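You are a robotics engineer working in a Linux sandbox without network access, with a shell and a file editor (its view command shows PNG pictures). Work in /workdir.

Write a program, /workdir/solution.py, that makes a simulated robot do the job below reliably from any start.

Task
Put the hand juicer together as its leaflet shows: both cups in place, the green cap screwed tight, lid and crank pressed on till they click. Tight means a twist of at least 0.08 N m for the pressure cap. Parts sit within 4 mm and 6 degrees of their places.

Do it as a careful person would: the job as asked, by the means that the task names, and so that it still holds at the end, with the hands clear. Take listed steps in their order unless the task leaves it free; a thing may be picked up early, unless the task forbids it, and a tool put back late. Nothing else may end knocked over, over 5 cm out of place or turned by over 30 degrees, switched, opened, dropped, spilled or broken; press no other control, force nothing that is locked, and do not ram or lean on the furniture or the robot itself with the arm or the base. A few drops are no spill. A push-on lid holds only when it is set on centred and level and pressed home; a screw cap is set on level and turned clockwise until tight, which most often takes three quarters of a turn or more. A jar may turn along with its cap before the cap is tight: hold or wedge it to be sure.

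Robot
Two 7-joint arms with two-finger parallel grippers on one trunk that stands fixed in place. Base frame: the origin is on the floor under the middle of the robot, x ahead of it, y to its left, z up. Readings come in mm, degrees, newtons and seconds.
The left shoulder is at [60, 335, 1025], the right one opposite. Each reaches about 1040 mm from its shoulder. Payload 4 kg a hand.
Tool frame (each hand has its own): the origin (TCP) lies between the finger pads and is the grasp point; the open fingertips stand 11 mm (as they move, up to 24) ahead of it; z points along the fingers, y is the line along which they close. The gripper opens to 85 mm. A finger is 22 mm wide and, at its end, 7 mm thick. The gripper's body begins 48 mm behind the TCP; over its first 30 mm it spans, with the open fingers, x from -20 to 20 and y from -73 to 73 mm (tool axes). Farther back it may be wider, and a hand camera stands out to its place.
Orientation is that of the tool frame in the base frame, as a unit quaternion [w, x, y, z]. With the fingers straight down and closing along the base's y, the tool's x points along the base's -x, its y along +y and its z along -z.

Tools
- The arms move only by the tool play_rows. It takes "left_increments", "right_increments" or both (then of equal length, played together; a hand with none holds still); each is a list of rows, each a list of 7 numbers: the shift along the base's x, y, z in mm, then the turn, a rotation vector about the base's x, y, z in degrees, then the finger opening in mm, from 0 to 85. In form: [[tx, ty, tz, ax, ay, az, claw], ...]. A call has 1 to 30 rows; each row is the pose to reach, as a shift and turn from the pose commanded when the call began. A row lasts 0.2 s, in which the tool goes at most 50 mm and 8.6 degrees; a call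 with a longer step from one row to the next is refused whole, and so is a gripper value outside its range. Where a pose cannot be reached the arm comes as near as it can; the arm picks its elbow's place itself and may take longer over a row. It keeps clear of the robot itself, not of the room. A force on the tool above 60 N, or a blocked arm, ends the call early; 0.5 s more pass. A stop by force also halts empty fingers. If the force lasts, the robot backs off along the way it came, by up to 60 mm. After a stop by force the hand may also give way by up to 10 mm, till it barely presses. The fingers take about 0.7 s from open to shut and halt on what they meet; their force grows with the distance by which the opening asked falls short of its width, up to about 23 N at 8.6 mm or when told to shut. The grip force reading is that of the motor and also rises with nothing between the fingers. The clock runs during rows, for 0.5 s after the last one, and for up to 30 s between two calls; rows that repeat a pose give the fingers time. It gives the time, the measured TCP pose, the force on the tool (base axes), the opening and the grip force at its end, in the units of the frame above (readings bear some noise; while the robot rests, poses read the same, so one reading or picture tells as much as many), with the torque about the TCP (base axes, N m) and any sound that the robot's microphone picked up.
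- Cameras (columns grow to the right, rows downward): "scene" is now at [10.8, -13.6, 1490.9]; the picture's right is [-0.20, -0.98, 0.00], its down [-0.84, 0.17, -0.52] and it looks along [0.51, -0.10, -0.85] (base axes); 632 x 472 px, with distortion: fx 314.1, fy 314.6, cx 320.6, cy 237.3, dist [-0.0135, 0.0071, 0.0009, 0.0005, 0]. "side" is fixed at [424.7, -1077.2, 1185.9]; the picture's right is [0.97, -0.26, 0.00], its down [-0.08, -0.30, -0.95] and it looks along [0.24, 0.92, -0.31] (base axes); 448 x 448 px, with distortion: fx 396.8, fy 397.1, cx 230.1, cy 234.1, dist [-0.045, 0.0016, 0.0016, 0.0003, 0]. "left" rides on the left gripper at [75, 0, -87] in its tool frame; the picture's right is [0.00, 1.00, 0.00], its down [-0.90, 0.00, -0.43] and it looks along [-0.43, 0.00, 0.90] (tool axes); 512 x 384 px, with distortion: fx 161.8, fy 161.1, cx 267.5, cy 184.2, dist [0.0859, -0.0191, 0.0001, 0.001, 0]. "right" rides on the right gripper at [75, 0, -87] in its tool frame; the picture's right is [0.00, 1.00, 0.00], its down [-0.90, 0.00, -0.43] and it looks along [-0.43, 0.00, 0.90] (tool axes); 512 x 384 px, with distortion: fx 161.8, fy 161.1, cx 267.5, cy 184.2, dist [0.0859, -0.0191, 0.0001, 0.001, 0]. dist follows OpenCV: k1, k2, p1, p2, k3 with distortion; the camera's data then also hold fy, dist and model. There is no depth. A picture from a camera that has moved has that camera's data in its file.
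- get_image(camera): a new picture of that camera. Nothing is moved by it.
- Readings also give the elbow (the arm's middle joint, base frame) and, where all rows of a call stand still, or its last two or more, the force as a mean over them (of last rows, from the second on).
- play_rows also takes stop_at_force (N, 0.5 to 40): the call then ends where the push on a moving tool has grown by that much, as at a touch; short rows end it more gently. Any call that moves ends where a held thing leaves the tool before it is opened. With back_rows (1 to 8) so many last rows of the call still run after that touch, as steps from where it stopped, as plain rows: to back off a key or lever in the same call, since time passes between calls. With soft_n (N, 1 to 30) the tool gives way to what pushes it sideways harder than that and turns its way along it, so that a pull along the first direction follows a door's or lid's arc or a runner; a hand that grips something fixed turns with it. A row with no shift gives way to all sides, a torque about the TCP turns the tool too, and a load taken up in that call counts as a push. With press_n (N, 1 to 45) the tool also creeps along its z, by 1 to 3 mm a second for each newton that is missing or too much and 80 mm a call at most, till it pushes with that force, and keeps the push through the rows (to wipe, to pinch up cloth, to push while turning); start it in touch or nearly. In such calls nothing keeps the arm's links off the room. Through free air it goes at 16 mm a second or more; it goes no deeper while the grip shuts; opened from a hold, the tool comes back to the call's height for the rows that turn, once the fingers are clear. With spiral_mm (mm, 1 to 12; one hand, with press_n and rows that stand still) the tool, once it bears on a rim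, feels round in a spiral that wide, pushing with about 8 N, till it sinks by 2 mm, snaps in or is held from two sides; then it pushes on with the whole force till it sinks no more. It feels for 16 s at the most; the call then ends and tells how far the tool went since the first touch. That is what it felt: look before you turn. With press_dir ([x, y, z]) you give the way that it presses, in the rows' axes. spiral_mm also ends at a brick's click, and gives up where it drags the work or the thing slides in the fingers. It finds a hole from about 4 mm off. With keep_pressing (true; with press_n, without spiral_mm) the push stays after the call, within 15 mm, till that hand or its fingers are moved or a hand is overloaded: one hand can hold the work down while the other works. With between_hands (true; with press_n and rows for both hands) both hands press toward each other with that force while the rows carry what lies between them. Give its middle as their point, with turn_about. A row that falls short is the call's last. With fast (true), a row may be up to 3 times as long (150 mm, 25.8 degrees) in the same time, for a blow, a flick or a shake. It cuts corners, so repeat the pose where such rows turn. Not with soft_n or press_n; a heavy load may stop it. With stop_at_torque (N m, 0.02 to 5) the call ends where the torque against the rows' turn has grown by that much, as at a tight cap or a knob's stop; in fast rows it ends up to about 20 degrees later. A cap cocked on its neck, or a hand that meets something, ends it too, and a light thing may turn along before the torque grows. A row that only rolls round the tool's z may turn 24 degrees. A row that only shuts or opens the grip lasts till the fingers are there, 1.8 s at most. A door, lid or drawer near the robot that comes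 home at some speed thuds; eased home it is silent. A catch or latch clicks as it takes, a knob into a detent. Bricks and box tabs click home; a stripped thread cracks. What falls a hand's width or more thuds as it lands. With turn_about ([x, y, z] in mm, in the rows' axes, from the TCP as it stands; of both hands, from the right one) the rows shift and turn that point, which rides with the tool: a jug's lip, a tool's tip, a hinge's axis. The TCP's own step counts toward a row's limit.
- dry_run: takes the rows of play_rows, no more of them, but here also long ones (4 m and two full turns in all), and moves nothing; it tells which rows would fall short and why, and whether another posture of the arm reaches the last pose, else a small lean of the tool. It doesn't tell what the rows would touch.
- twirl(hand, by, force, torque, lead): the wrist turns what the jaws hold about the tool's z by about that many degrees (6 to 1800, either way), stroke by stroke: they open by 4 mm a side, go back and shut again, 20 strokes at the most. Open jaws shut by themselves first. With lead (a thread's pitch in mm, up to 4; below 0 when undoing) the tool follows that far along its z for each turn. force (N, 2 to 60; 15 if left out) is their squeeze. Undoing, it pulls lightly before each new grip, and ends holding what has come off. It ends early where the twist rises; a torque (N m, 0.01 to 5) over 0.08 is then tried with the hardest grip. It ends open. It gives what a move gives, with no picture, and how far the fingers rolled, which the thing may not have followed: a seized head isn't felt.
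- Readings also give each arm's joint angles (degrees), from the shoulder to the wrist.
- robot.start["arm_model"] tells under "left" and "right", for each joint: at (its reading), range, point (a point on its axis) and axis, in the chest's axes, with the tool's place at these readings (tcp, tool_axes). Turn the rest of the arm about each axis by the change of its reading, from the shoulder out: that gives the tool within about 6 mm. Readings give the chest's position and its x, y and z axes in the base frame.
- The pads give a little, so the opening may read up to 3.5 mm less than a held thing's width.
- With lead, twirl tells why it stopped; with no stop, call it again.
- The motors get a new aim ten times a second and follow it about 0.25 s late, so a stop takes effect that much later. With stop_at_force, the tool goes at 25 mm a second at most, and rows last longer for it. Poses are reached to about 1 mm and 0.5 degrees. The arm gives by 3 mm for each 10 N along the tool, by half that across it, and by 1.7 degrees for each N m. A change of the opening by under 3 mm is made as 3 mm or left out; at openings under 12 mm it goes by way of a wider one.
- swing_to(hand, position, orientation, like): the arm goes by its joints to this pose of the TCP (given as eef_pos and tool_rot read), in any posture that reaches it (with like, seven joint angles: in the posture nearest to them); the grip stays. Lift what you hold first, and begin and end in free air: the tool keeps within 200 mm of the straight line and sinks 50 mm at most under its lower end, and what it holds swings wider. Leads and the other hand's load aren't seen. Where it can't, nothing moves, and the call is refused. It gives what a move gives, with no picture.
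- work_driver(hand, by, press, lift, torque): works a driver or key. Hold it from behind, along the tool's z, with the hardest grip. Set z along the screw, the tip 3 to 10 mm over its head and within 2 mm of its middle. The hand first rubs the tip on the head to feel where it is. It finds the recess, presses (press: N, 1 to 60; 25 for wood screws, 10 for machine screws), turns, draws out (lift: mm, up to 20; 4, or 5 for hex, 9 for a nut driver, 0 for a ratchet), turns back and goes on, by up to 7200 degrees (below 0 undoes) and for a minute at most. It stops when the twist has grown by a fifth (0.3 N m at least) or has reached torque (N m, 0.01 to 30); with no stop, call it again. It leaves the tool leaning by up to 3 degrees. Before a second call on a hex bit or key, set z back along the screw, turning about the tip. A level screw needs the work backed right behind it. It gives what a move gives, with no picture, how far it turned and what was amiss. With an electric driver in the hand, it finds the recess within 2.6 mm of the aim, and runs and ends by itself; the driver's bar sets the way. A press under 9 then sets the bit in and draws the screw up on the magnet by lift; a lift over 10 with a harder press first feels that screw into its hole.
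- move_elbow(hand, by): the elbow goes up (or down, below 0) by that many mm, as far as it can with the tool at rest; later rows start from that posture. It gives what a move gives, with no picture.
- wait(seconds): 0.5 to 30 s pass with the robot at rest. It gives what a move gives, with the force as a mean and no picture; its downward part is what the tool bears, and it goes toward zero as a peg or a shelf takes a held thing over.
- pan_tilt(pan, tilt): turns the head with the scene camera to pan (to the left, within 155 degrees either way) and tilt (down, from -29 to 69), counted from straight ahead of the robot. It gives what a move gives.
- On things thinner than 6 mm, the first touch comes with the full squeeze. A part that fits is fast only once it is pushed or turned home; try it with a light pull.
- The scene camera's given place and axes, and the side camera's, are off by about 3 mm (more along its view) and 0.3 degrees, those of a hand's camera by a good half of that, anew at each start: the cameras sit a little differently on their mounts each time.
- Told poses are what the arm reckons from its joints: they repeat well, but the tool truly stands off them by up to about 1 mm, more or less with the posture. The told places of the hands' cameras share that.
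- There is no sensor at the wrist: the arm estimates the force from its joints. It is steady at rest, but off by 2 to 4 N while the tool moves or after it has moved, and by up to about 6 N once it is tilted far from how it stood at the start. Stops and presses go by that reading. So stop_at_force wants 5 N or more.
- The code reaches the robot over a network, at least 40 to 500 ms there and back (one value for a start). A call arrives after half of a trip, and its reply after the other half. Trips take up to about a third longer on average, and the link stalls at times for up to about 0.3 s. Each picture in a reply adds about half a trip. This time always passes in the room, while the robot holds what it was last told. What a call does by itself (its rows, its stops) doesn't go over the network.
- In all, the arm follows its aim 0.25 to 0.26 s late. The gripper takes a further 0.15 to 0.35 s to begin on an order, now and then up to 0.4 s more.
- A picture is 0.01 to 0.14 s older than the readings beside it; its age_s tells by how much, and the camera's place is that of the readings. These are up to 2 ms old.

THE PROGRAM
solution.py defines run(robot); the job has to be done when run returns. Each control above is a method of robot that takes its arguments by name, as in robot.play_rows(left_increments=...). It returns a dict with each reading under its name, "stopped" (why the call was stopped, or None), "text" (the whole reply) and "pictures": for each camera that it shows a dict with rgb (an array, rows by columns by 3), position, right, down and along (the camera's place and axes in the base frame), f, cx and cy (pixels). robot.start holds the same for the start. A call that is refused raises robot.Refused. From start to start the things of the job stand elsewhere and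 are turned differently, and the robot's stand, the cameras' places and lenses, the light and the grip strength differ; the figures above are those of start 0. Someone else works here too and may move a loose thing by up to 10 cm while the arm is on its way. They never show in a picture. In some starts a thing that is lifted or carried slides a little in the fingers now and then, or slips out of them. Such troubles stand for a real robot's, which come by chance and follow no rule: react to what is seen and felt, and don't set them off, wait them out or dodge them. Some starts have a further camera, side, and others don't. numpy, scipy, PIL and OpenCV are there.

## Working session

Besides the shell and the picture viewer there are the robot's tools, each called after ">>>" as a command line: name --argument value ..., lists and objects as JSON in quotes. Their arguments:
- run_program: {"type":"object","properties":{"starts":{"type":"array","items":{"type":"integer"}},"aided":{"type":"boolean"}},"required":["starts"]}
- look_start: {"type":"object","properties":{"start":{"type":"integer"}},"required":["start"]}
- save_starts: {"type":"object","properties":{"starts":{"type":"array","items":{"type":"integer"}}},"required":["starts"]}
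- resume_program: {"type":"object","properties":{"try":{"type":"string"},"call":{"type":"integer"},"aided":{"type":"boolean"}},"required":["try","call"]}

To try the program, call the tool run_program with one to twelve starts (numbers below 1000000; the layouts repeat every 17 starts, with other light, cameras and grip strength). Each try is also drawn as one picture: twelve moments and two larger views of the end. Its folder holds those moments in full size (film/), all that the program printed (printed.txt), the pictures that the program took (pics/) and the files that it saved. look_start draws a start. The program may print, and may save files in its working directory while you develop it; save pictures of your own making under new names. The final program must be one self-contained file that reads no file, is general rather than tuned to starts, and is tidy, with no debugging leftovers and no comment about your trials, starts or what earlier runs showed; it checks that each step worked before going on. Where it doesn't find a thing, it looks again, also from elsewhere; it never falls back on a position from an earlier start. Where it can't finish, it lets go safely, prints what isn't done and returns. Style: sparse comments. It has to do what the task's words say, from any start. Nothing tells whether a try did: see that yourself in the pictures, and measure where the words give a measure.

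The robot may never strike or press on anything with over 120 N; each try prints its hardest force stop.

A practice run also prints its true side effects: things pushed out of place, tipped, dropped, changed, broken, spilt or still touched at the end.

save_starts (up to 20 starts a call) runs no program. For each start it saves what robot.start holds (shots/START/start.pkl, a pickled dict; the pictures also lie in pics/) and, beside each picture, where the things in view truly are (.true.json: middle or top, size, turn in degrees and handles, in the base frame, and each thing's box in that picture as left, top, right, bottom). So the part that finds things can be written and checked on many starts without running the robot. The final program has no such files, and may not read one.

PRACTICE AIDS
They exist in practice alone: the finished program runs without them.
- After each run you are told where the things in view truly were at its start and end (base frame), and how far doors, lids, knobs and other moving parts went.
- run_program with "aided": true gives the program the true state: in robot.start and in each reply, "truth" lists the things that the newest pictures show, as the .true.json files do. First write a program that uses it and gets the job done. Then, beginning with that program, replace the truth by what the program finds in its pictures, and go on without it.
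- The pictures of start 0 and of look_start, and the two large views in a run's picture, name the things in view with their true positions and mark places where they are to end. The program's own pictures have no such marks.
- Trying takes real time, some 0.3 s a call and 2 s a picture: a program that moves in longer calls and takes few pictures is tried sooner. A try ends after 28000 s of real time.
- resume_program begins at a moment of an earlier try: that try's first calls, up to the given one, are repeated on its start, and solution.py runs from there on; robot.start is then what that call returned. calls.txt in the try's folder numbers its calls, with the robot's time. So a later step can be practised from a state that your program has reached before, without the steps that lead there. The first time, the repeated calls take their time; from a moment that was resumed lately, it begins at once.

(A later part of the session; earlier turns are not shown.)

```bash
cd /workdir/dev; cat a_geom.py b_hand.py b_parts.py
```

```text
"""Assembles the hand juicer: finds each part by fitting its shape to the pictures, then plans, grips, seats and checks it."""
import copy
import itertools

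import cv2
import numpy as np
from scipy.spatial.transform import Rotation

UP = np.array([0.0, 0.0, 1.0])
HANDS = ("left", "right")


# ---------------------------------------------------------------- geometry

def vec(*a):
    return np.array(a, float)


def norm(v):
    return np.linalg.norm(v, axis=-1)


def unit(v):
    v = np.asarray(v, float)
    return v / np.maximum(norm(v), 1e-9)[..., None]


def turn(degrees):
    return Rotation.from_rotvec(np.radians(degrees)).as_matrix()


def turn_of(R):
    return np.degrees(Rotation.from_matrix(R).as_rotvec())


def frame(p=(0, 0, 0), R=None):
    T = np.eye(4)
    T[:3, 3] = p
    if R is not None:
        T[:3, :3] = R
    return T


def shift(x=0.0, y=0.0, z=0.0):
    return frame((x, y, z))


def spin(axis, degrees):
    c, s = np.cos(np.radians(degrees)), np.sin(np.radians(degrees))
    i, j = (axis + 1) % 3, (axis + 2) % 3
    T = np.eye(4)
    T[i, i], T[i, j], T[j, i], T[j, j] = c, -s, s, c
    return T


def rx(a):
    return spin(0, a)


def ry(a):
    return spin(1, a)


def rz(a):
    return spin(2, a)


def inv(T):
    return frame(-T[:3, :3].T @ T[:3, 3], T[:3, :3].T)


def apply(T, points):
    return np.asarray(points, float) @ T[:3, :3].T + T[:3, 3]


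def nudged(T, step, pivot=(0, 0, 0)):
    """T shifted by step[:3] and turned by step[3:] about its own point pivot, both in the outer axes."""
    R = turn(step[3:]) @ T[:3, :3]
    return frame(apply(T, pivot) + step[:3] - R @ np.asarray(pivot, float), R)


def angle(a, b):
    return np.degrees(np.arccos(np.clip(np.sum(unit(a) * unit(b), -1), -1, 1)))


def heading(v):
    return np.degrees(np.arctan2(v[1], v[0]))


def wrap(a):
    return (a + 180.0) % 360.0 - 180.0


def apart(A, B):
    return norm(A[:3, 3] - B[:3, 3]), norm(turn_of(A[:3, :3] @ B[:3, :3].T))


def blend(A, B, t):
    return nudged(A, t * np.r_[B[:3, 3] - A[:3, 3], turn_of(B[:3, :3] @ A[:3, :3].T)])


# ---------------------------------------------------------------- shapes

class Round:
    """A solid of revolution. The profile runs counter-clockwise in (r, z); rims index its visible circles."""

    def __init__(self, profile, rims=(), sides=(), at=(0, 0), clear=False, colour=None):
        self.profile = np.array(profile, float)
        self.ends = np.roll(self.profile, -1, 0)
        self.at = vec(*at, 0)
        self.rims, self.sides, self.clear, self.colour = rims, sides, clear, colour
        along = unit(self.ends - self.profile)
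        self.normals = np.c_[along[:, 1], -along[:, 0]]
        self.real = (self.profile[:, 0] + self.ends[:, 0]) > 0

    def ring(self, r, z, normal, gap):
        n = max(6, int(2 * np.pi * r / gap))
        a = (np.arange(n) + 0.5) * 2 * np.pi / n
        radial = np.c_[np.cos(a), np.sin(a), 0 * a]
        return self.at + radial * r + UP * z, np.cross(UP, radial), radial * normal[0] + UP * normal[1]

    def creases(self, gap):
        return [self.ring(*self.profile[i], unit(self.normals[i] + self.normals[i - 1]), gap) for i in self.rims]

    def limbs(self, eye, gap):
        e, found = eye - self.at, []
        for i in self.sides:
            (r0, z0), (r1, z1), (nr, nz) = self.profile[i], self.ends[i], self.normals[i]
            c = (nr * r0 + nz * (z0 - e[2])) / (nr * np.hypot(e[0], e[1]) + 1e-9)
            if abs(c) < 0.97:
                n = max(1, int(np.hypot(r1 - r0, z1 - z0) / gap))
                t = ((np.arange(n) + 0.5) / n)[:, None]
                for a in np.arctan2(e[1], e[0]) + np.arccos(c) * vec(1, -1):
                    radial = vec(np.cos(a), np.sin(a), 0)
                    along = radial * (r1 - r0) + UP * (z1 - z0)
                    found.append((self.at + radial * r0 + UP * z0 + t * along, np.tile(unit(along), (n, 1)),
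                                  np.tile(radial * nr + UP * nz, (n, 1))))
        return found

    def skin(self, gap):
        found = []
        for a, b, normal in zip(self.profile[self.real], self.ends[self.real], self.normals[self.real]):
            n = max(1, int(round(norm(b - a) / gap)))
            found += [self.ring(*(a + (b - a) * (k + 0.5) / n), normal, gap)[::2] for k in range(n)]
        return found

    def corners(self):
        return np.vstack([self.ring(r, z, (0, 0), r / 4)[0] for r, z in self.profile if r])

    def hides(self, points, eye):
        p, d = points - self.at, eye - points
        a, b = self.profile[self.real], self.ends[self.real]
        dz = np.where(np.abs(b[:, 1] - a[:, 1]) < 0.01, 0.01, b[:, 1] - a[:, 1])
        slope = (b[:, 0] - a[:, 0]) / dz
        r, rate = a[:, 0] + slope * (p[:, 2:] - a[:, 1]), slope * d[:, 2:]
        A = (d[:, :2] ** 2).sum(1)[:, None] - rate ** 2 + 1e-9
        B = (p[:, :2] * d[:, :2]).sum(1)[:, None] - r * rate
        disc = B * B - A * ((p[:, :2] ** 2).sum(1)[:, None] - r * r)
        root, hit = np.sqrt(np.maximum(disc, 0)), False
        for t in ((-B + root) / A, (-B - root) / A):
            u = (p[:, 2:] + t * d[:, 2:] - a[:, 1]) / dz
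            hit = hit | ((disc > 0) & (t > 0) & (t < 1) & (u >= 0) & (u <= 1))
        return hit.any(1)

    def distance(self, points):
        p = points - self.at
        r, z = np.hypot(p[:, 0], p[:, 1]), p[:, 2]
        best, inside = np.full(len(p), np.inf), np.zeros(len(p), bool)
        for (r0, z0), (r1, z1) in zip(self.profile[self.real], self.ends[self.real]):
            dr, dz = r1 - r0, z1 - z0
            t = np.clip(((r - r0) * dr + (z - z0) * dz) / (dr * dr + dz * dz), 0, 1)
            best = np.minimum(best, (r - r0 - t * dr) ** 2 + (z - z0 - t * dz) ** 2)
            if dz:
                inside ^= ((z0 > z) != (z1 > z)) & (r < r0 + (z - z0) * dr / dz)
        return np.sqrt(best) * np.where(inside, -1, 1)


def rod(r, z0, z1, at=(0, 0), rims=(1, 2), colour=None):
    return Round([(0, z0), (r, z0), (r, z1), (0, z1)], rims, (1,), at, colour=colour)


def tube(inner, outer, z0, z1, at=(0, 0), rims=(1, 2, 3), sides=(1,), clear=False, colour=None):
    return Round([(inner, z0), (outer, z0), (outer, z1), (inner, z1)], rims, sides, at, clear, colour)


class Block:
    clear = False

    def __init__(self, low, high, drawn=True, colour=None):
        self.middle, self.half = (vec(*high) + low) / 2, (vec(*high) - low) / 2
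        self.drawn, self.colour = drawn, colour

    def creases(self, gap):
        return []

    def limbs(self, eye, gap):
        found, axes, e = [], np.eye(3), eye - self.middle
        for k, si, sj in itertools.product(range(3 * self.drawn), (-1, 1), (-1, 1)):
            i, j = (k + 1) % 3, (k + 2) % 3
            if (si * e[i] > self.half[i]) != (sj * e[j] > self.half[j]):
                n, out = max(1, int(2 * self.half[k] / gap)), axes[i] * si + axes[j] * sj
                t = ((np.arange(n) + 0.5) * 2 / n - 1)[:, None]
                found.append((self.middle + (out + t * axes[k]) * self.half, np.tile(axes[k], (n, 1)),
                              np.tile(out * 0.7, (n, 1))))
        return found

    def skin(self, gap):
        found, counts = [], np.maximum(1, np.round(2 * self.half / gap)).astype(int)
        for k, s in itertools.product(range(3), (-1, 1)):
            ticks = [[s] if i == k else (np.arange(n) + 0.5) * 2 / n - 1 for i, n in enumerate(counts)]
            p = self.middle + np.array(list(itertools.product(*ticks))) * self.half
            found.append((p, np.tile(np.eye(3)[k] * s, (len(p), 1))))
        return found

    def corners(self):
        return self.middle + self.half * np.array(list(itertools.product((-1, 1), repeat=3)))

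    def hides(self, points, eye):
        d = eye - points + 1e-9
        t0, t1 = (self.middle - self.half - points) / d, (self.middle + self.half - points) / d
        return np.maximum(np.minimum(t0, t1).max(1), 0) < np.minimum(np.maximum(t0, t1).min(1), 1)

    def distance(self, points):
        q = np.abs(points - self.middle) - self.half
        return norm(np.maximum(q, 0)) + np.minimum(q.max(1), 0)


class Shape:
    """A part in its own frame: the origin at its foot, z up its axis."""

    def __init__(self, *solids, gap=3.0, keyed=False, shown=lambda p: p[:, 2] > -0.1):
        self.solids, self.gap, self.keyed, self.shown = solids, gap, keyed, shown
        patches = [(p, n, s.colour) for s in solids for p, n in s.skin(max(gap * 1.5, 4))]
        self.skin = np.vstack([p for p, _, _ in patches])
        self.normals = np.vstack([n for _, n, _ in patches])
        self.colours = np.array([c or "" for p, _, c in patches for _ in p])
        self.middle = (self.skin.min(0) + self.skin.max(0)) / 2
        self.radius = norm(self.skin - self.middle).max() + 2
        self.creases = [c for s in solids for c in s.creases(gap)]
        self.corners = [s.corners() for s in solids]
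        self.hull = np.vstack(self.corners)

    def hides(self, points, eye):
        hit = np.zeros(len(points), bool)
        for solid in self.solids:
            if not solid.clear:
                hit |= solid.hides(points, eye)
        return hit

    def edges(self, eye):
        """Points, tangents and outward normals of the edges seen from eye."""
        found = self.creases + [e for s in self.solids for e in s.limbs(eye, self.gap)]
        p, tangent, out = (np.vstack(x) for x in zip(*found))
        seen = ~self.hides(p + 0.4 * out, eye) & self.shown(p)
        return p[seen], tangent[seen], out[seen]

    def distance(self, points):
        return np.min([s.distance(points) for s in self.solids], 0)


def tip_of(opening):
    """How far the fingertips stand ahead of the TCP."""
    return np.sqrt(57.15 ** 2 - (opening / 2 - 4.9) ** 2) - 32.0


def hand_pieces(opening):
    """The hand as convex pieces in the tool frame: fingers and links, palm, camera, wrist."""
    h, t = opening / 2, tip_of(opening)
    a = np.radians(46 * (1 - opening / 85))
    ky, kz = 30.6 + 31.5 * np.cos(a) + 3.8 * np.sin(a), -83.5 + 31.5 * np.sin(a) - 3.8 * np.cos(a)
    links = [(11, [(h, t), (h + 7, t), (h + 13, t - 22), (h + 14, t - 38), (h, t - 38)]),
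             (14, [(h + 1, t - 38), (h + 16, t - 36), (h + 31, t - 47), (h + 29, t - 57), (h + 2, t - 50)]),
             (14, [(h + 19, t - 50), (h + 31, t - 47), (ky + 7, kz), (ky + 2, kz - 7), (ky - 7, kz - 2)]),
             (19.5, [(h + 1, t - 42), (h + 9, t - 38), (h + 14, t - 47), (20, -80), (7, -76)])]
    pieces = [np.array([(x, s * y, z) for x in (-w, w) for y, z in corners], float)
              for w, corners in links for s in (-1, 1)]
    palm = [(x * w, y * b, z) for w, b, z in ((16, 24, -48), (24, 40, -62), (38, 42, -85), (38, 42, -105)) for x in (-1, 1) for y in (-1, 1)]
    camera = [(x, y, z) for x, z in ((62, -89), (90, -76), (104, -108), (36, -135), (36, -115)) for y in (-17, 17)]
    wrist = [(x, y, z) for x, z in ((-42, -105), (42, -105), (90, -150), (90, -190), (-46, -310), (46, -310)) for y in (-46, 46)]
    return pieces + [np.array(p, float) for p in (palm, camera, wrist)]


PADS = Shape(Block((-10.9, 42.7, -22), (9, 50.7, 11)), Block((-10.9, -50.7, -22), (9, -42.7, 11)), gap=1.5,
             shown=lambda p: (p[:, 2] > -15) & ((np.abs(p[:, 1]) < 50.6) | (p[:, 2] > 3)))


# ---------------------------------------------------------------- the juicer

def cup(**look):
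    return Shape(Round([(0, 0), (25.3, 0), (28.4, 64), (25.4, 64), (22.5, 3), (0, 3)], (1, 2, 3), (1,), **look))


DECK, DRUM, CUP_X, PIN_Y = 4.2, 76.3, 118.0, 68.1
STUD_X, CHUTE_Y, KNOB_Y = -104.0, 35.1, -68.0

SHAPES = {
    "stand": Shape(
        Block((-155, -85, 0), (155, 85, DECK), colour="grey"), rod(78.8, DECK, DRUM, colour="pale"),
        tube(51.4, 56, DRUM, 80.5, rims=(0, 1, 2, 3), sides=()), rod(3.6, DRUM, 102, (0, PIN_Y), rims=(2,)),
        *[tube(27.3, 31.2, DECK, 6.4, (x, 0), (0, 1, 2, 3), ()) for x in (-CUP_X, CUP_X)], gap=5, keyed=True),
    "pulp cup": cup(colour="black"),
    "juice cup": cup(clear=True, colour="clear"),
    "bowl": Shape(
        Round([(0, 0), (51, 0), (55, 74), (52.5, 74), (48.5, 3), (0, 3)], (1, 2, 3), (1,), clear=True),
        Round([(0, 3), (5, 3), (5, 76), (3, 80), (0, 80)], (), (1,)),
        Block((52, -11.4, 8.3), (128, 11.4, 21.8), colour="orange"),
        Block((-128, -11.5, 8.3), (-52, 11.5, 21.5), colour="black"),
        rod(4.3, 21.5, 35.2, (STUD_X, 0), rims=(2,)), tube(4.2, 9.8, 6, 11, (0, PIN_Y)), keyed=True),
    "cap": Shape(Round([(0, 0), (14, 0), (14.2, 16), (13.2, 18), (0, 18)], (1, 3), (1,), colour="green"), gap=2),
    "seal": Shape(tube(6.3, 20, 0, 9, colour="orange"), gap=2),
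    "strainer": Shape(
        Round([(21.2, 0), (21.2, 4), (43.5, 62), (41.9, 62), (19.5, 4), (5.5, 4), (5.5, 0)], (0, 4, 5), (1,), colour="steel"),
        tube(41.9, 45.9, 62, 72, colour="black")),
    "auger": Shape(Round([(0, 0), (15, 0), (25, 62), (19.9, 69), (0, 69)], (1, 3), (), colour="brown"), rod(6.9, 69, 142), gap=2),
    "lid": Shape(
        Round([(7.4, 0), (50.6, 0), (50.6, 8), (59.2, 8), (59.2, 26.3), (7.4, 26.3)], (3, 4, 5), (3,), colour="pale"),
        tube(13.7, 16.3, 26.3, 54, (0, CHUTE_Y), (2, 3)), keyed=True),
    "pusher": Shape(Round([(0, 0), (11.7, 0), (11.7, 28), (16.9, 28), (16.9, 34), (15.1, 43), (0, 43)],
                          (1, 3, 5), (1, 3, 4), colour="orange"), gap=2),
    "crank": Shape(
        rod(12, 0, 21, colour="black"), Block((-7.3, -77.2, 0.6), (7.3, -11, 7.7), colour="black"),
        Round([(0, 7.7), (8.5, 7.7), (11.5, 36), (9.2, 42), (0, 42)], (3,), (1, 2), (0, KNOB_Y), colour="orange"),
        gap=2, keyed=True),
}
SHAPES["board"] = Shape(Block((-410, -165, 0), (410, 165, 12)), gap=12)
SHAPES["leaflet"] = Shape(Block((0, -210, 0), (3, 210, 297)), gap=10)

TABLE_Z, BOARD_Z, LEAFLET_LEAN = 740.0, 752.0, 27.0

# For each loose part: its most telling colour, that patch's radius, and the tilts in which the part can rest.
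LOOKS = {
    "bowl": ("orange", 14, (0,)),
    "lid": ("pale", 50, (0,)),
    "strainer": ("black", 35, (0, 70, 50)),
    "pulp cup": ("black", 28, (0, 87)),
    "auger": ("brown", 22, (0, 81)),
    "crank": ("orange", 12, (0, 90, -90)),
    "pusher": ("orange", 15, (0, 80)),
    "seal": ("orange", 16, (0, 25)),
    "cap": ("green", 13, (0, 90)),
    "juice cup": ("clear", 28, (0, 87)),
}
```

```bash
cd /workdir/dev; cat c_vision.py d_arm.py
```

```text
# ---------------------------------------------------------------- pictures

def above(x, limit, width):
    return 0.5 + 0.5 * np.tanh((x - limit) / (2 * width))


# Functions of log red/green, log green/blue and log brightness, each relative to the board.
COLOURS = {
    "green": lambda a, b, v: above(-a, 0.2, 0.04) * above(b - a, 0.25, 0.05),
    "orange": lambda a, b, v: above(a + b + 0.45 * v, 0.2, 0.06),
    "brown": lambda a, b, v: above(a - b, 0.03, 0.04) * above(a, 0.07, 0.04) * above(-v, 0.35, 0.1),
    "black": lambda a, b, v: above(-a - b - 0.15 * v, 0.0, 0.05) * above(-v, 0.45, 0.12),
    "steel": lambda a, b, v: above(-a - b, 0.0, 0.07) * above(-v, 0.0, 0.15),
    "grey": lambda a, b, v: above(-a - b, 0.15, 0.05),
    "pale": lambda a, b, v: above(-a - b, 0.15, 0.05) * above(v, -0.2, 0.1),
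    "clear": lambda a, b, v: above(-a - b, 0.08, 0.05) * above(v, -0.7, 0.1),
}


class View:
    """One picture with its camera. mount is the camera's offset from its told place; hand is the tool's pose."""

    def __init__(self, picture, mount=None, hand=None, opening=85.0):
        axes = np.array([picture[k] for k in ("right", "down", "along")], float).T
        self.told = frame(picture["position"], Rotation.from_matrix(axes).as_matrix())
        self.mount = np.eye(4) if mount is None else mount
        self.hand = hand
        self.focal = vec(picture["f"], picture.get("fy", picture["f"]))
        self.centre = vec(picture["cx"], picture["cy"]) - 0.5
        self.dist = picture.get("dist", np.zeros(5))
        self.rgb = cv2.GaussianBlur(np.asarray(picture["rgb"], np.float32), (0, 0), 0.6)
        self.gx, self.gy = (cv2.Scharr(self.rgb, -1, *d, scale=1 / 32) for d in ((1, 0), (0, 1)))
        self.grain = 1.5 + float(np.median(norm(self.gx)))
        self.free = np.zeros(self.rgb.shape[:2], np.float32)
        self.free[2:-2, 2:-2] = 1
        if hand is not None:
            self.mask_hand(opening)
        xx, xy, yy = ((a * b).sum(2) for a, b in ((self.gx, self.gx), (self.gx, self.gy), (self.gy, self.gy)))
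        ways = np.dstack([xx - yy, 2 * xy]) * (self.free / (xx + yy + (3 * self.grain) ** 2))[..., None]
        self.ways = cv2.GaussianBlur(ways, (0, 0), 1.2)
        self.tones, self.likes = np.log(self.rgb + 8), {}

    def balance(self, board):
        """Takes the board's wood as the measure of colour and brightness."""
        grid = np.mgrid[-400:400:40j, -160:160:16j, 12:12:1j].reshape(3, -1).T
        uv = self.project(apply(board, grid))
        tones = sample(self.tones, uv[sample(self.free, uv) > 0.99])
        wood = tones[(tones[:, 0] - tones[:, 2] > 0.25) & (tones[:, 0] - tones[:, 1] < 0.33)]
        if len(wood) < 20:
            wood = tones if len(tones) else self.tones.reshape(-1, 3)
        self.tones -= np.median(wood, 0)
        return self

    def like(self, colour):
        if colour not in self.likes:
            r, g, b = cv2.split(self.tones)
            self.likes[colour] = COLOURS[colour](r - g, g - b, g) * self.free
        return self.likes[colour]

    def paint(self, mask, points):
        uv = self.project(points)
        uv = uv[uv[:, 0] > -1e4]
        if len(uv):
            cv2.fillConvexPoly(mask, cv2.convexHull(np.round(uv).astype(np.int32)), 1)

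    @property
    def pose(self):
        return self.told @ self.mount

    @property
    def eye(self):
        return self.pose[:3, 3]

    def mask_hand(self, opening):
        hidden = np.zeros(self.free.shape, np.uint8)
        for piece in hand_pieces(opening)[:-2]:
            points = (piece[:, None] + (piece - piece[:, None]) * np.linspace(0, 0.5, 4)[:, None, None, None])
            self.paint(hidden, apply(self.hand, points.reshape(-1, 3)))
        self.free[cv2.dilate(hidden, np.ones((3, 3), np.uint8)) > 0] = 0

    def unmasked(self):
        view = copy.copy(self)
        view.free = np.ones_like(self.free)
        return view

    def project(self, points):
        P = self.pose
        c = (points - P[:3, 3]) @ P[:3, :3]
        x, y = c[..., 0] / np.maximum(c[..., 2], 1), c[..., 1] / np.maximum(c[..., 2], 1)
        k1, k2, p1, p2, k3 = self.dist
        r2 = x * x + y * y
        q = np.minimum(r2, 3.6)
        k = 1 + q * (k1 + q * (k2 + q * k3))
        uv = np.stack([x * k + 2 * p1 * x * y + p2 * (r2 + 2 * x * x),
                       y * k + 2 * p2 * x * y + p1 * (r2 + 2 * y * y)], -1) * self.focal + self.centre
        uv[r2 > 9] = -2e4
        return uv

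    def slopes(self, points):
        """Pixels, and how they move per mm along each axis."""
        uv = self.project(points + np.vstack([np.zeros(3), np.eye(3)])[:, None])
        return uv[0], (uv[1:] - uv[0]).transpose(1, 2, 0)

    def outline(self, shape, T, others=()):
        """The shape's edge points that show: places, pixels, pixel normals, pixel slopes, pixel lengths."""
        p, tangent, out = shape.edges(apply(inv(T), self.eye))
        p, tangent, out = apply(T, p), tangent @ T[:3, :3].T, out @ T[:3, :3].T
        uv, J = self.slopes(p)
        seen = sample(self.free, uv) > 0.99
        seen[seen] = ~covered(p[seen] + 0.5 * out[seen], self.eye, others)
        along = np.einsum("nij,nj->ni", J[seen], tangent[seen])
        return p[seen], uv[seen], unit(along[:, ::-1] * vec(1, -1)), J[seen], norm(along) * shape.gap

    def match(self, shape, T, reach, others=()):
        """For each edge point: its place, pixels per mm across the edge, the way to the picture's edge, a weight."""
        p, uv, n, J, length = self.outline(shape, T, others)
        if len(p) < 4:
            return np.zeros((0, 3)), np.zeros((0, 3)), np.zeros(0), np.zeros(0), np.zeros(0)
        offsets = np.arange(-np.ceil(reach) - 0.5, np.ceil(reach) + 0.6, 0.5)
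        at = uv[:, None] + offsets[:, None] * n[:, None]
        gx, gy = sample(self.gx, at), sample(self.gy, at)
        nx, ny = n[:, 0, None, None], n[:, 1, None, None]
        across = norm(gx * nx + gy * ny)
        clean = np.maximum(across ** 2 - 3 * norm(gy * nx - gx * ny) ** 2, 0) * (sample(self.free, at) > 0.99)
        strength = (clean / (across ** 2 + (1.5 * self.grain) ** 2))[:, 1:-1]
        before, here, after = across[:, :-2], across[:, 1:-1], across[:, 2:]
        strength *= (here >= before) & (here > after)
        best = np.argmax(strength * here ** 0.25 * np.exp(-(offsets[1:-1] / reach) ** 2), 1)
        i = np.arange(len(p)), best
        fine = 0.25 * (after[i] - before[i]) / np.maximum(2 * here[i] - before[i] - after[i], 1e-6)
        length = np.minimum(length, 3.0)
        return p, np.einsum("ni,nij->nj", n, J), offsets[1:-1][best] + np.clip(fine, -0.3, 0.3), strength[i] * length, length


def sample(image, uv):
    flat = np.asarray(uv, np.float32).reshape(-1, 2)
    padded = np.zeros((len(flat) // 256 + 1, 256, 2), np.float32)
    padded.reshape(-1, 2)[:len(flat)] = flat
    found = cv2.remap(image, padded, None, cv2.INTER_LINEAR).reshape((-1,) + image.shape[2:])
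    return found[:len(flat)].reshape(np.shape(uv)[:-1] + image.shape[2:])


def covered(points, eye, others):
    hit = np.zeros(len(points), bool)
    for shape, T in others:
        middle, ray = apply(T, shape.middle) - points, eye - points
        t = np.clip((middle * ray).sum(1) / (ray * ray).sum(1), 0, 1)
        near = ~hit & (norm(middle - t[:, None] * ray) < shape.radius)
        if near.any():
            hit[near] = shape.hides(apply(inv(T), points[near]), apply(inv(T), eye))
    return hit


def lever(points, pull, pivot):
    return np.c_[pull, np.radians(np.cross(points - pivot, pull))]


def robust_step(A, way, weight, reach, so_far):
    step = np.zeros(len(so_far))
    for _ in range(4):
        w = weight / (1 + ((way - A @ step) / (0.3 * reach)) ** 2) / (1 + reach ** 2)
        step = np.linalg.solve((A.T * w) @ A + np.eye(len(step)), (A.T * w) @ way - so_far)
    return step


def fit(shape, T, views, freedom, others=(), reaches=(4, 3, 2, 1.5, 1.2), axes=np.eye(3), pivot=None):
    """Moves the pose T onto the pictures' edges. freedom: likely errors along and about axes, in mm and degrees."""
    pivot = shape.middle if pivot is None else pivot
    basis = np.kron(np.eye(2), axes) * np.asarray(freedom, float)
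    total = np.zeros(6)
    for reach in reaches:
        p, pull, way, weight, _ = (np.concatenate(x) for x in zip(*[v.match(shape, T, reach, others) for v in views]))
        step = robust_step(lever(p, pull, apply(T, pivot)) @ basis, way, weight, reach, total)
        T, total = nudged(T, basis @ step, pivot), total + step
    return T


def support(shape, T, views, others=()):
    """The share of the outline that the pictures bear out, and that outline's length in pixels."""
    _, _, way, weight, length = (np.concatenate(x) for x in zip(*[v.match(shape, T, 1.5, others) for v in views]))
    return (weight * np.exp(-(way / 1.1) ** 2)).sum() / (length.sum() + 15), length.sum()


def patches(shape, T, view, others):
    """Pixels and pixel slopes of the shape's coloured faces that show, by colour."""
    p, eye = shape.skin + 0.5 * shape.normals, apply(inv(T), view.eye)
    facing = np.flatnonzero(((shape.normals * unit(eye - p)).sum(1) > 0.3) & (shape.colours != ""))
    facing = facing[::len(facing) // 80 + 1]
    facing = facing[~shape.hides(p[facing], eye)]
    p = apply(T, p[facing])
    uv, J = view.slopes(p)
    seen = (sample(view.free, uv) > 0.99) & ~covered(p, view.eye, others)
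    colours = shape.colours[facing]
    return [(c, uv[seen & (colours == c)], J[seen & (colours == c)]) for c in sorted(set(colours[seen]))]


def colouring(shape, T, views, others=()):
    found = {}
    for view in views:
        for colour, uv, _ in patches(shape, T, view, others):
            found.setdefault(colour, []).extend(sample(view.like(colour), uv))
    return np.prod([np.mean(x) for x in found.values()]) ** (1 / len(found)) if found else 0.0


def scan(shape, T, views, others, radius, step, coloured=True):
    """The best level shift of the pose T, with its score."""
    ticks = np.arange(-radius, radius + 0.1, step)
    shifts = np.array(list(itertools.product(ticks, ticks)), np.float32)
    edge, count, tint, tinted = np.zeros(len(shifts)), 20, np.zeros(len(shifts)), 5

    def moved(uv, J):
        return uv + (shifts @ J[:, :, :2].reshape(-1, 2).T).reshape(len(shifts), -1, 2)

    for view in views:
        _, uv, n, J, _ = view.outline(shape, T, others)
        uv, n, J = (x[::len(n) // 90 + 1] for x in (uv, n, J))
        doubled = np.c_[n[:, 0] ** 2 - n[:, 1] ** 2, 2 * n[:, 0] * n[:, 1]]
        edge += sample(view.ways, moved(uv, J)).reshape(len(shifts), -1) @ doubled.ravel()
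        count += len(uv)
        for colour, uv, J in patches(shape, T, view, others) if coloured else ():
            tint += sample(view.like(colour), moved(uv[::2], J[::2])).sum(1)
            tinted += len(uv[::2])
    score = edge / count * (0.3 + tint / tinted)
    return score.max(), shift(*shifts[score.argmax()]) @ T


def calibrate(views, shape, T, freedom):
    """Corrects the cameras' mounts in place, from their own fingertips and from a shape that they all see."""
    mounts = list({id(v.mount): v.mount for v in views}.values())
    slack = vec(2, 2, 2.5, 0.2, 0.2, 0.2)
    scale = np.r_[freedom, np.tile(slack, len(mounts))]
    total = np.r_[np.zeros(6), np.concatenate([np.r_[m[:3, 3], turn_of(m[:3, :3])] / slack for m in mounts])]
    bare = {view: view.unmasked() for view in views if view.hand is not None}
    for reach in (4, 3, 2, 1.5, 1.2, 1.2):
        rows = []
        for view in views:
            column = 6 + 6 * [m is view.mount for m in mounts].index(True)
            targets = [(view, shape, T, 0.1)] + ([(bare[view], PADS, view.hand, 1.0)] if view in bare else [])
            for seen_in, target, pose, trust in targets:
                p, pull, way, weight, _ = seen_in.match(target, pose, reach)
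                A = np.zeros((len(p), len(scale)))
                A[:, :6] = lever(p, pull, apply(T, shape.middle)) * (target is shape)
                A[:, column:column + 6] = -lever(p, pull, view.eye) @ np.kron(np.eye(2), view.pose[:3, :3])
                rows.append((A * scale, way, weight * trust))
        step = robust_step(*(np.concatenate(x) for x in zip(*rows)), reach, total)
        total, change = total + step, (step * scale).reshape(-1, 6)
        T = nudged(T, change[0], shape.middle)
        for mount, d in zip(mounts, change[1:]):
            mount[:] = mount @ frame(d[:3], turn(d[3:]))
    return T


# ---------------------------------------------------------------- arms

UPPER_ARM, FOREARM, WRIST_TO_TCP = 420.8, 314.3, 309.5
DOWN = frame(R=np.diag([-1.0, 1.0, -1.0]))
LENS = frame((75, 0, -87), ry(-25.5)[:3, :3] @ rz(90)[:3, :3])


def pointing(p, yaw=0.0, lean=0.0):
    """A tool pose whose camera looks toward the heading yaw, with the fingers swung that way by lean."""
    return frame(p) @ rz(yaw) @ ry(-lean) @ DOWN


class Arm:
    def __init__(self, rig, side):
        self.rig, self.side = rig, side
        self.sign = 1 if side == "left" else -1
        self.shoulder = vec(*rig.now["chest position"]) + rig.robot.start["arm_model"][side]["point"][1]
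        self.grip = 85.0

    def read(self, name):
        return self.rig.now[self.side + "_" + name]

    @property
    def pose(self):
        w, x, y, z = self.read("tool_rot")
        return frame(self.read("eef_pos"), Rotation.from_quat([x, y, z, w]).as_matrix())

    def links(self, p, z):
        """Elbow and wrist for a tool at p that points along z, and how far the arm is stretched."""
        wrist = p - WRIST_TO_TCP * z
        reach = norm(wrist - self.shoulder)
        along, d = (wrist - self.shoulder) / reach, min(reach, UPPER_ARM + FOREARM - 1)
        a = (UPPER_ARM ** 2 - FOREARM ** 2 + d * d) / (2 * d)
        up = unit(UP - along * along[2])
        out = 0.94 * up + 0.34 * self.sign * np.cross(up, along)
        return self.shoulder + along * a + out * np.sqrt(max(UPPER_ARM ** 2 - a * a, 0)), wrist, reach

    def posture(self, T):
        """Stretch in mm, wrist bend and wrist roll in degrees."""
        x, z = T[:3, 0], T[:3, 2]
        elbow, wrist, reach = self.links(T[:3, 3], z)
        fore = unit(wrist - elbow)
        return reach, angle(fore, z), np.degrees(np.arctan2(np.cross(fore, x) @ z, fore @ x))

    def rolled(self, p, z, roll):
        elbow, wrist, _ = self.links(p, z)
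        y = unit(np.cross(z, wrist - elbow))
        return frame(p, np.c_[np.cross(y, z), y, z]) @ rz(roll)


def paced(start, poses, step=45.0, swing=8.0):
    """Rows that pass evenly through poses, no longer than step and swing."""
    knots = [start] + list(poses)
    cost = np.cumsum([0] + [max(d / step, a / swing, 1e-6) for d, a in map(apart, knots, knots[1:])])
    rows = []
    for c in np.linspace(0, cost[-1], int(np.ceil(cost[-1])) + 1)[1:]:
        i = min(np.searchsorted(cost, c), len(knots) - 1)
        rows.append(blend(knots[i - 1], knots[i], (c - cost[i - 1]) / (cost[i] - cost[i - 1])))
    return rows


class Rig:
    def __init__(self, robot):
        self.robot, self.now = robot, robot.start
        self.arms = [Arm(self, side) for side in HANDS]

    def call(self, name, **options):
        self.now = getattr(self.robot, name)(**options)
        return self.now

    def play(self, paths, **options):
        """Moves the arms through their rows of poses; returns why it was stopped, if it was."""
        count = max(map(len, paths.values()))
        starts = {arm: arm.pose for arm in paths}
        for first in range(0, count, 30):
            rows = {}
            for arm, path in paths.items():
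                A, part = starts[arm], [path[min(i, len(path) - 1)] for i in range(first, min(count, first + 30))]
                rows[arm.side + "_increments"] = [
                    np.r_[T[:3, 3] - A[:3, 3], turn_of(T[:3, :3] @ A[:3, :3].T), arm.grip].tolist() for T in part]
                starts[arm] = part[-1]
            if self.call("play_rows", **rows, **options)["stopped"]:
                break
        return self.now["stopped"]
```

```bash
cd /workdir/dev; cat e_find.py e4.py load.py tfind.py view.py ov.py
```

```text
# ---------------------------------------------------------------- finding things

LOOSE = (8, 8, 6, 12, 12, 12)


def tilt_of(T):
    return angle(T[:3, 2], UP)


class World:
    """Where each thing is believed to be."""

    def __init__(self):
        self.poses = {}

    def others(self, *without):
        return [(SHAPES[n], T) for n, T in self.poses.items() if n not in without]

    def middle(self, name):
        return apply(self.poses[name], SHAPES[name].middle)

    def ground(self, points):
        local = np.abs(apply(inv(self.poses["board"]), points))
        return np.where((local[..., 0] < 410) & (local[..., 1] < 165), BOARD_Z, TABLE_Z)

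    def rested(self, name, T):
        hull = apply(T, SHAPES[name].hull)
        return shift(z=self.ground(apply(T, SHAPES[name].middle)) - hull[:, 2].min()) @ T

    def find_fixture(self, name, views, xs, ys, yaws, z, lean=0.0):
        shape, others = SHAPES[name], self.others(name, "board")
        tries = [scan(shape, shift(x, y, z) @ rz(yaw) @ ry(lean), views[:1], (), 60, 6, False)
                 for x in xs for y in ys for yaw in yaws]
        found = []
        for _, T in sorted(tries, key=lambda t: -t[0])[:8]:
            T = fit(shape, T, views[:1], (20, 20, 0, 0, 0, 6), others, (5, 4, 3, 2, 1.5))
            found.append((support(shape, T, views[:1], others)[0], T))
        score, T = max(found, key=lambda t: t[0])
        if score > 0.35:
            self.poses[name] = fit(shape, T, views, (5, 5, 0, 0, 0, 2), others)
        return score

    def find_stand(self, view):
        return self.find_fixture("stand", [view], range(380, 800, 110), range(-330, 340, 110), range(-180, 0, 9), BOARD_Z)

    def find_surroundings(self, views):
        stand = self.poses["stand"]
        pin = Shape(SHAPES["stand"].solids[3], gap=2)
        self.poses["stand"] = max((stand, stand @ rz(180)), key=lambda T: support(pin, T, views)[0])
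        x, y = stand[:2, 3]
        a = self.find_fixture("board", views, x + vec(-130, -20, 90), y + vec(-110, 0, 110), np.arange(-105, -74, 1.5), TABLE_Z)
        b = self.find_fixture("leaflet", views, range(700, 1000, 110), range(-550, 560, 110), range(-20, 21, 4),
                          TABLE_Z, LEAFLET_LEAN)
        return a, b

    def spots(self, name, views, count):
        """Places where the part's colour stands out and no known thing accounts for it."""
        colour, radius, _ = LOOKS[name]
        shape, step = SHAPES[name], 4.0
        height = shape.skin[shape.colours == colour, 2].mean()
        grid = np.stack(np.meshgrid(np.arange(230, 950, step), np.arange(-660, 660, step), indexing="ij"), -1)
        grid = np.dstack([grid, np.full(grid.shape[:2], BOARD_Z + 0.8 * height)])
        seen, found = np.full(grid.shape[:2], 0.3), np.zeros(grid.shape[:2])
        for view in views:
            taken = np.zeros(view.free.shape, np.uint8)
            for other, T in self.others(name, "board"):
                for corners in other.corners:
                    view.paint(taken, apply(T, corners))
            uv, free = view.project(grid), 1 - cv2.dilate(taken, np.ones((3, 3), np.uint8))
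            weight = np.minimum(1, (view.focal[0] / norm(grid - view.eye) / 0.5) ** 2) * unit(view.eye - grid)[..., 2] ** 2
            seen += sample(view.free * free, uv) * weight
            found += sample(view.like(colour) * free, uv) * weight
        blurred = [cv2.GaussianBlur(found / seen, (0, 0), k * radius / step) for k in (0.6, 1.6)]
        peaks = blurred[0] - blurred[1]
        peaks[peaks < cv2.dilate(peaks, np.ones((9, 9), np.uint8))] = 0
        order = np.argsort(-peaks.ravel())[:count]
        return [grid.reshape(-1, 3)[i] for i in order if peaks.ravel()[i] > max(0.02, 0.2 * peaks.max())]

    def rests(self, name, spot):
        colour, _, tilts = LOOKS[name]
        shape = SHAPES[name]
        anchor = shape.skin[shape.colours == colour].mean(0)
        turns = np.linspace(0, 360, int(np.clip(shape.radius * 0.6, 12, 72)), endpoint=False)
        for tilt in tilts:
            for yaw in turns if tilt or shape.keyed else (0,):
                T = rz(yaw) @ ry(tilt)
                yield tilt, self.rested(name, frame(spot - apply(T, anchor)) @ T)

    def crowded(self, name, T):
        skin = apply(T, SHAPES[name].skin[::3])
        return any((shape.distance(apply(inv(P), skin)) < -4).mean() > 0.1 for shape, P in self.others(name)
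                   if norm(apply(P, shape.middle) - skin[0]) < shape.radius + 2 * SHAPES[name].radius)

    def score(self, name, T, views):
        shape, others = SHAPES[name], self.others(name)
        return support(shape, T, views, others)[0] * np.sqrt(colouring(shape, T, views, others))

    def settle(self, name, T, views, reaches=(5, 4, 3, 2, 1.5, 1.2)):
        """Fits a loose part's pose; one that is nearly upright on the board or table is made exactly so."""
        shape, others = SHAPES[name], self.others(name)
        T = fit(shape, T, views, LOOSE[:5] + (12 * shape.keyed,), others, reaches, T[:3, :3])
        level = self.rested(name, frame(T[:3, 3]) @ rz(heading(T[:3, 0])))
        if tilt_of(T) < 12 and abs(level[2, 3] - T[2, 3]) < 5:
            level = shift(*(apply(T, shape.middle) - apply(level, shape.middle))[:2]) @ level
            level = fit(shape, level, views, (4, 4, 0.3, 0, 0, 4 * shape.keyed), others, reaches[-3:])
            if support(shape, level, views, others)[0] > 0.92 * support(shape, T, views, others)[0]:
                return level
        return T

    def search(self, name, views, count=4):
        """The best pose for a loose part anywhere in the views, with its score."""
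        shape, others, found = SHAPES[name], self.others(name), [(0.0, None)]
        for spot in self.spots(name, views, count):
            near = [v for v in views if sample(v.free, v.project(spot[None]))[0] > 0.5 and not covered(spot[None], v.eye, others)[0]]
            near = sorted(near, key=lambda v: norm(v.eye - spot) / v.focal[0])[:5]
            tries = {}
            for tilt, T in self.rests(name, spot):
                tries.setdefault(tilt, []).append(scan(shape, T, near[:4], others, 21, 3))
            best = max(s for group in tries.values() for s, _ in group)
            for group in tries.values():
                for s, T in sorted(group, key=lambda t: -t[0])[:3]:
                    if s > max(0.5 * best, 0.02):
                        T = self.settle(name, self.rested(name, T), near)
                        if not self.crowded(name, T):
                            found.append((self.score(name, T, near), T))
        self.found = sorted(found, key=lambda t: -t[0])
        return max(found, key=lambda t: t[0])
import pickle
def run(robot):
    rig=Rig(robot); log=[]
    def way(arm,B):
        A=arm.pose; r0=arm.sign*arm.read('joint angles')[6]; rm=arm.posture(A)[2]; r0=r0+wrap(rm-r0); r1=arm.posture(B)[2]
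        return paced(A,[arm.rolled(A[:3,3]*(1-t)+B[:3,3]*t,unit(A[:3,2]*(1-t)+B[:3,2]*t),r0*(1-t)+r1*t) for t in np.linspace(0,1,13)[1:]])
    def shot(arm,tag):
        r=robot.get_image(camera=arm.side); log.append((tag,arm.side,r['pictures'][arm.side],arm.pose,arm.read('opening'),r.get('truth')))
        J=arm.read('joint angles'); e,_,_=arm.links(arm.pose[:3,3],arm.pose[:3,2])
        log[-1]+=((rig.now['time'],J,np.round(arm.posture(arm.pose)),np.round(vec(*arm.read('elbow'))-e)),)
    def cam(p,yaw,lean):
        T=pointing((0,0,0),yaw,lean); return frame(vec(*p)-apply(T,LENS[:3,3]))@T
    tr=robot.start['truth']; tr=tr['things'] if isinstance(tr,dict) else tr
    S=vec(*[t for t in tr if t['name']=='juicer stand'][0]['centre'])
    rig.play({a:way(a,cam((540,a.sign*430,1035),180,-12)) for a in rig.arms})
    rig.call('pan_tilt',pan=0,tilt=50)
    r=robot.get_image(camera='scene'); log.append(('survey','scene',r['pictures']['scene'],None,None,r.get('truth'),None))
    for x,y in ((-70,370),(-70,130),(130,130),(130,370)):
        rig.play({a:way(a,cam((S[0]+x,S[1]+a.sign*y,1035),180,-12)) for a in rig.arms})
        for a in rig.arms: shot(a,'survey')
    for a in rig.arms:
        home=a.pose
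        for yaw in (a.sign*90,-a.sign*90):
            rig.play({a:way(a,pointing((S[0]-20,S[1],960),yaw,0))}); shot(a,'stand')
        if a.sign>0: rig.play({a:way(a,pointing((450,400,1000),-90,0))})
    pickle.dump(log,open('log.pkl','wb'))
import sys,pickle,glob,json,time
sys.path.insert(0,'/workdir/dev')
def build(files):
    g={}
    for f in files: exec(compile(open(f'/workdir/dev/{f}.py').read(),f'/workdir/dev/{f}.py','exec'),g)
    return g
def survey(i):
    f=glob.glob(f'/workdir/runs/00[67]_start{34+i}/log.pkl')[0]; log=pickle.load(open(f,'rb')); T={}
    for l in log:
        tr=l[5]; tr=tr['things'] if isinstance(tr,dict) else tr
        for t in tr or (): T[t['name']]=t
    return log,T
import os; os.environ['OMP_NUM_THREADS']=os.environ['OPENBLAS_NUM_THREADS']='1'
from load import *
globals().update(build(['a_geom','b_hand','b_parts','c_vision','e_find']))
cv2.setNumThreads(1)
TN={'bowl':'juicer bowl','lid':'juicer lid','seal':'seal ring','cap':'pressure cap','stand':'juicer stand','board':'juicer board','leaflet':'juicer leaflet'}
def boxmid(k): h=SHAPES[k].hull; return (h.min(0)+h.max(0))/2
def one(i):
    t0=time.time(); log,T=survey(i); M={c:np.eye(4) for c in('left','right','scene')}
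    V=[View(l[2],M[l[1]],l[3]) for l in log[:9]]; W=World(); s=W.find_stand(V[0])
    W.poses['stand']=calibrate(V,SHAPES['stand'],W.poses['stand'],(8,8,.5,0,0,2))
    a,b=W.find_surroundings(V)
    for v in V: v.balance(W.poses['board'])
    def err(k):
        t=T.get(TN.get(k,k))
        if t is None or k not in W.poses: return '?'
        P=W.poses[k]
        if k=='leaflet': return str(np.round(apply(frame(P[:3,3])@rz(heading(P[:3,1])-90),(96.5,0,133))-t['centre']))+' %.0f'%wrap(heading(P[:3,1])-180-t['yaw'])
        e=apply(P,boxmid(k))-t['centre']; r='%.1f'%norm(e)
        if t['tilt'] or tilt_of(P)>.1: r+='/t%.0f:%d'%(tilt_of(P),t['tilt'])
        if SHAPES[k].keyed and not t['tilt']: r+='/y%.1f'%wrap(heading(P[:3,0])-t['yaw'])
        return r+('!!' if norm(e)>4 else '')
    out=f'{i}: stand {s:.2f} {err("stand")} board {a:.2f} {err("board")} leaf {b:.2f} {err("leaflet")} {time.time()-t0:.0f}s\n   '
    for k in LOOKS:
        s,P=W.search(k,V)
        if P is not None: W.poses[k]=P
        sec=[x for x,Q in W.found if Q is None or norm(apply(Q,SHAPES[k].middle)-apply(P,SHAPES[k].middle))>8 or angle(Q[:3,2],P[:3,2])>20][0]
        out+=f'{k[:5]} {s*100:.0f}({sec*100:.0f}) {err(k)}| '
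    pickle.dump((W.poses,M),open(f'/workdir/dev/world{i}.pkl','wb'))
    return out+f'{time.time()-t0:.0f}s'
if __name__=='__main__':
    from multiprocessing import Pool
    for r in Pool(2).imap(one,[int(a) for a in sys.argv[1:]] or range(17)): print(r,flush=True)
import numpy as np, cv2, pickle, json, glob, sys
sys.path.insert(0,'/workdir/dev')
from lib0 import *
def camR(P): return np.array([P['right'],P['down'],P['along']],float)
def proj(P,X):
    X=np.asarray(X,float); c=(X-np.asarray(P['position']))@camR(P).T
    x=c[...,0]/c[...,2]; y=c[...,1]/c[...,2]; r2=x*x+y*y
    k1,k2,p1,p2,k3=P['dist']; k=1+r2*(k1+r2*(k2+r2*k3))
    return np.stack([P['f']*(x*k+2*p1*x*y+p2*(r2+2*x*x))+P['cx'],P['fy']*(y*k+p1*(r2+2*y*y)+2*p2*x*y)+P['cy']],-1)
def virt(P,c,half,N=400,up=None):
    """virtual pinhole aimed at c, covering +-half mm at its distance"""
    e=np.asarray(P['position'],float); a=unit(V(*c)-e); d=np.linalg.norm(V(*c)-e)
    r=-V(*P['right']) if up is None else np.cross(a,up); r=unit(r-a*(r@a)); dn=np.cross(a,r)
    f=N/2/half*d
    u,v=np.meshgrid(np.arange(N)-(N-1)/2,np.arange(N)-(N-1)/2)
    X=e+a*f+u[...,None]*r+v[...,None]*dn
    m=proj(P,X).astype(np.float32)
    im=cv2.remap(np.ascontiguousarray(P['rgb']),m[...,0],m[...,1],cv2.INTER_CUBIC)
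    return dict(position=e,right=r,down=dn,along=a,f=f,fy=f,cx=(N-1)/2,cy=(N-1)/2,dist=[0]*5,rgb=im)
def sheet(ims,cols,fn):
    h=max(i.shape[0] for i in ims); w=max(i.shape[1] for i in ims); rows=(len(ims)+cols-1)//cols
    W=np.zeros((rows*h,cols*w,3),np.uint8)
    for k,i in enumerate(ims): W[k//cols*h:k//cols*h+i.shape[0],k%cols*w:k%cols*w+i.shape[1]]=i
    cv2.imwrite(fn,W[...,::-1])
def loadpic(fn):
    P=json.load(open(fn[:-4]+'.json')); P['rgb']=cv2.imread(fn)[...,::-1].copy()
    for k in('position','right','down','along','dist'): P[k]=np.array(P[k],float)
    return P
def label(im,s):
    im=np.ascontiguousarray(im); cv2.putText(im,str(s),(3,14),0,0.45,(255,255,0),1,cv2.LINE_AA); return im
from view import virt,proj,sheet,label,loadpic
from a_geom import *
def overlay(P,shape,T,half=None,N=400,c=None,up=None,col=(0,255,255),more=()):
    c=apply(T,shape.middle) if c is None else c
    Q=virt(P,c,half or shape.radius*1.1,N,up); im=Q['rgb'].copy()
    for (sh,TT,cc) in ((shape,T,col),)+tuple(more):
        p,_,_=sh.edges(apply(inv(TT),P['position']))
        for u in proj(Q,apply(TT,p)):
            if abs(u).max()<5000: cv2.circle(im,(int(u[0]*16),int(u[1]*16)),14,cc,-1,cv2.LINE_AA,4)
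    return im
```

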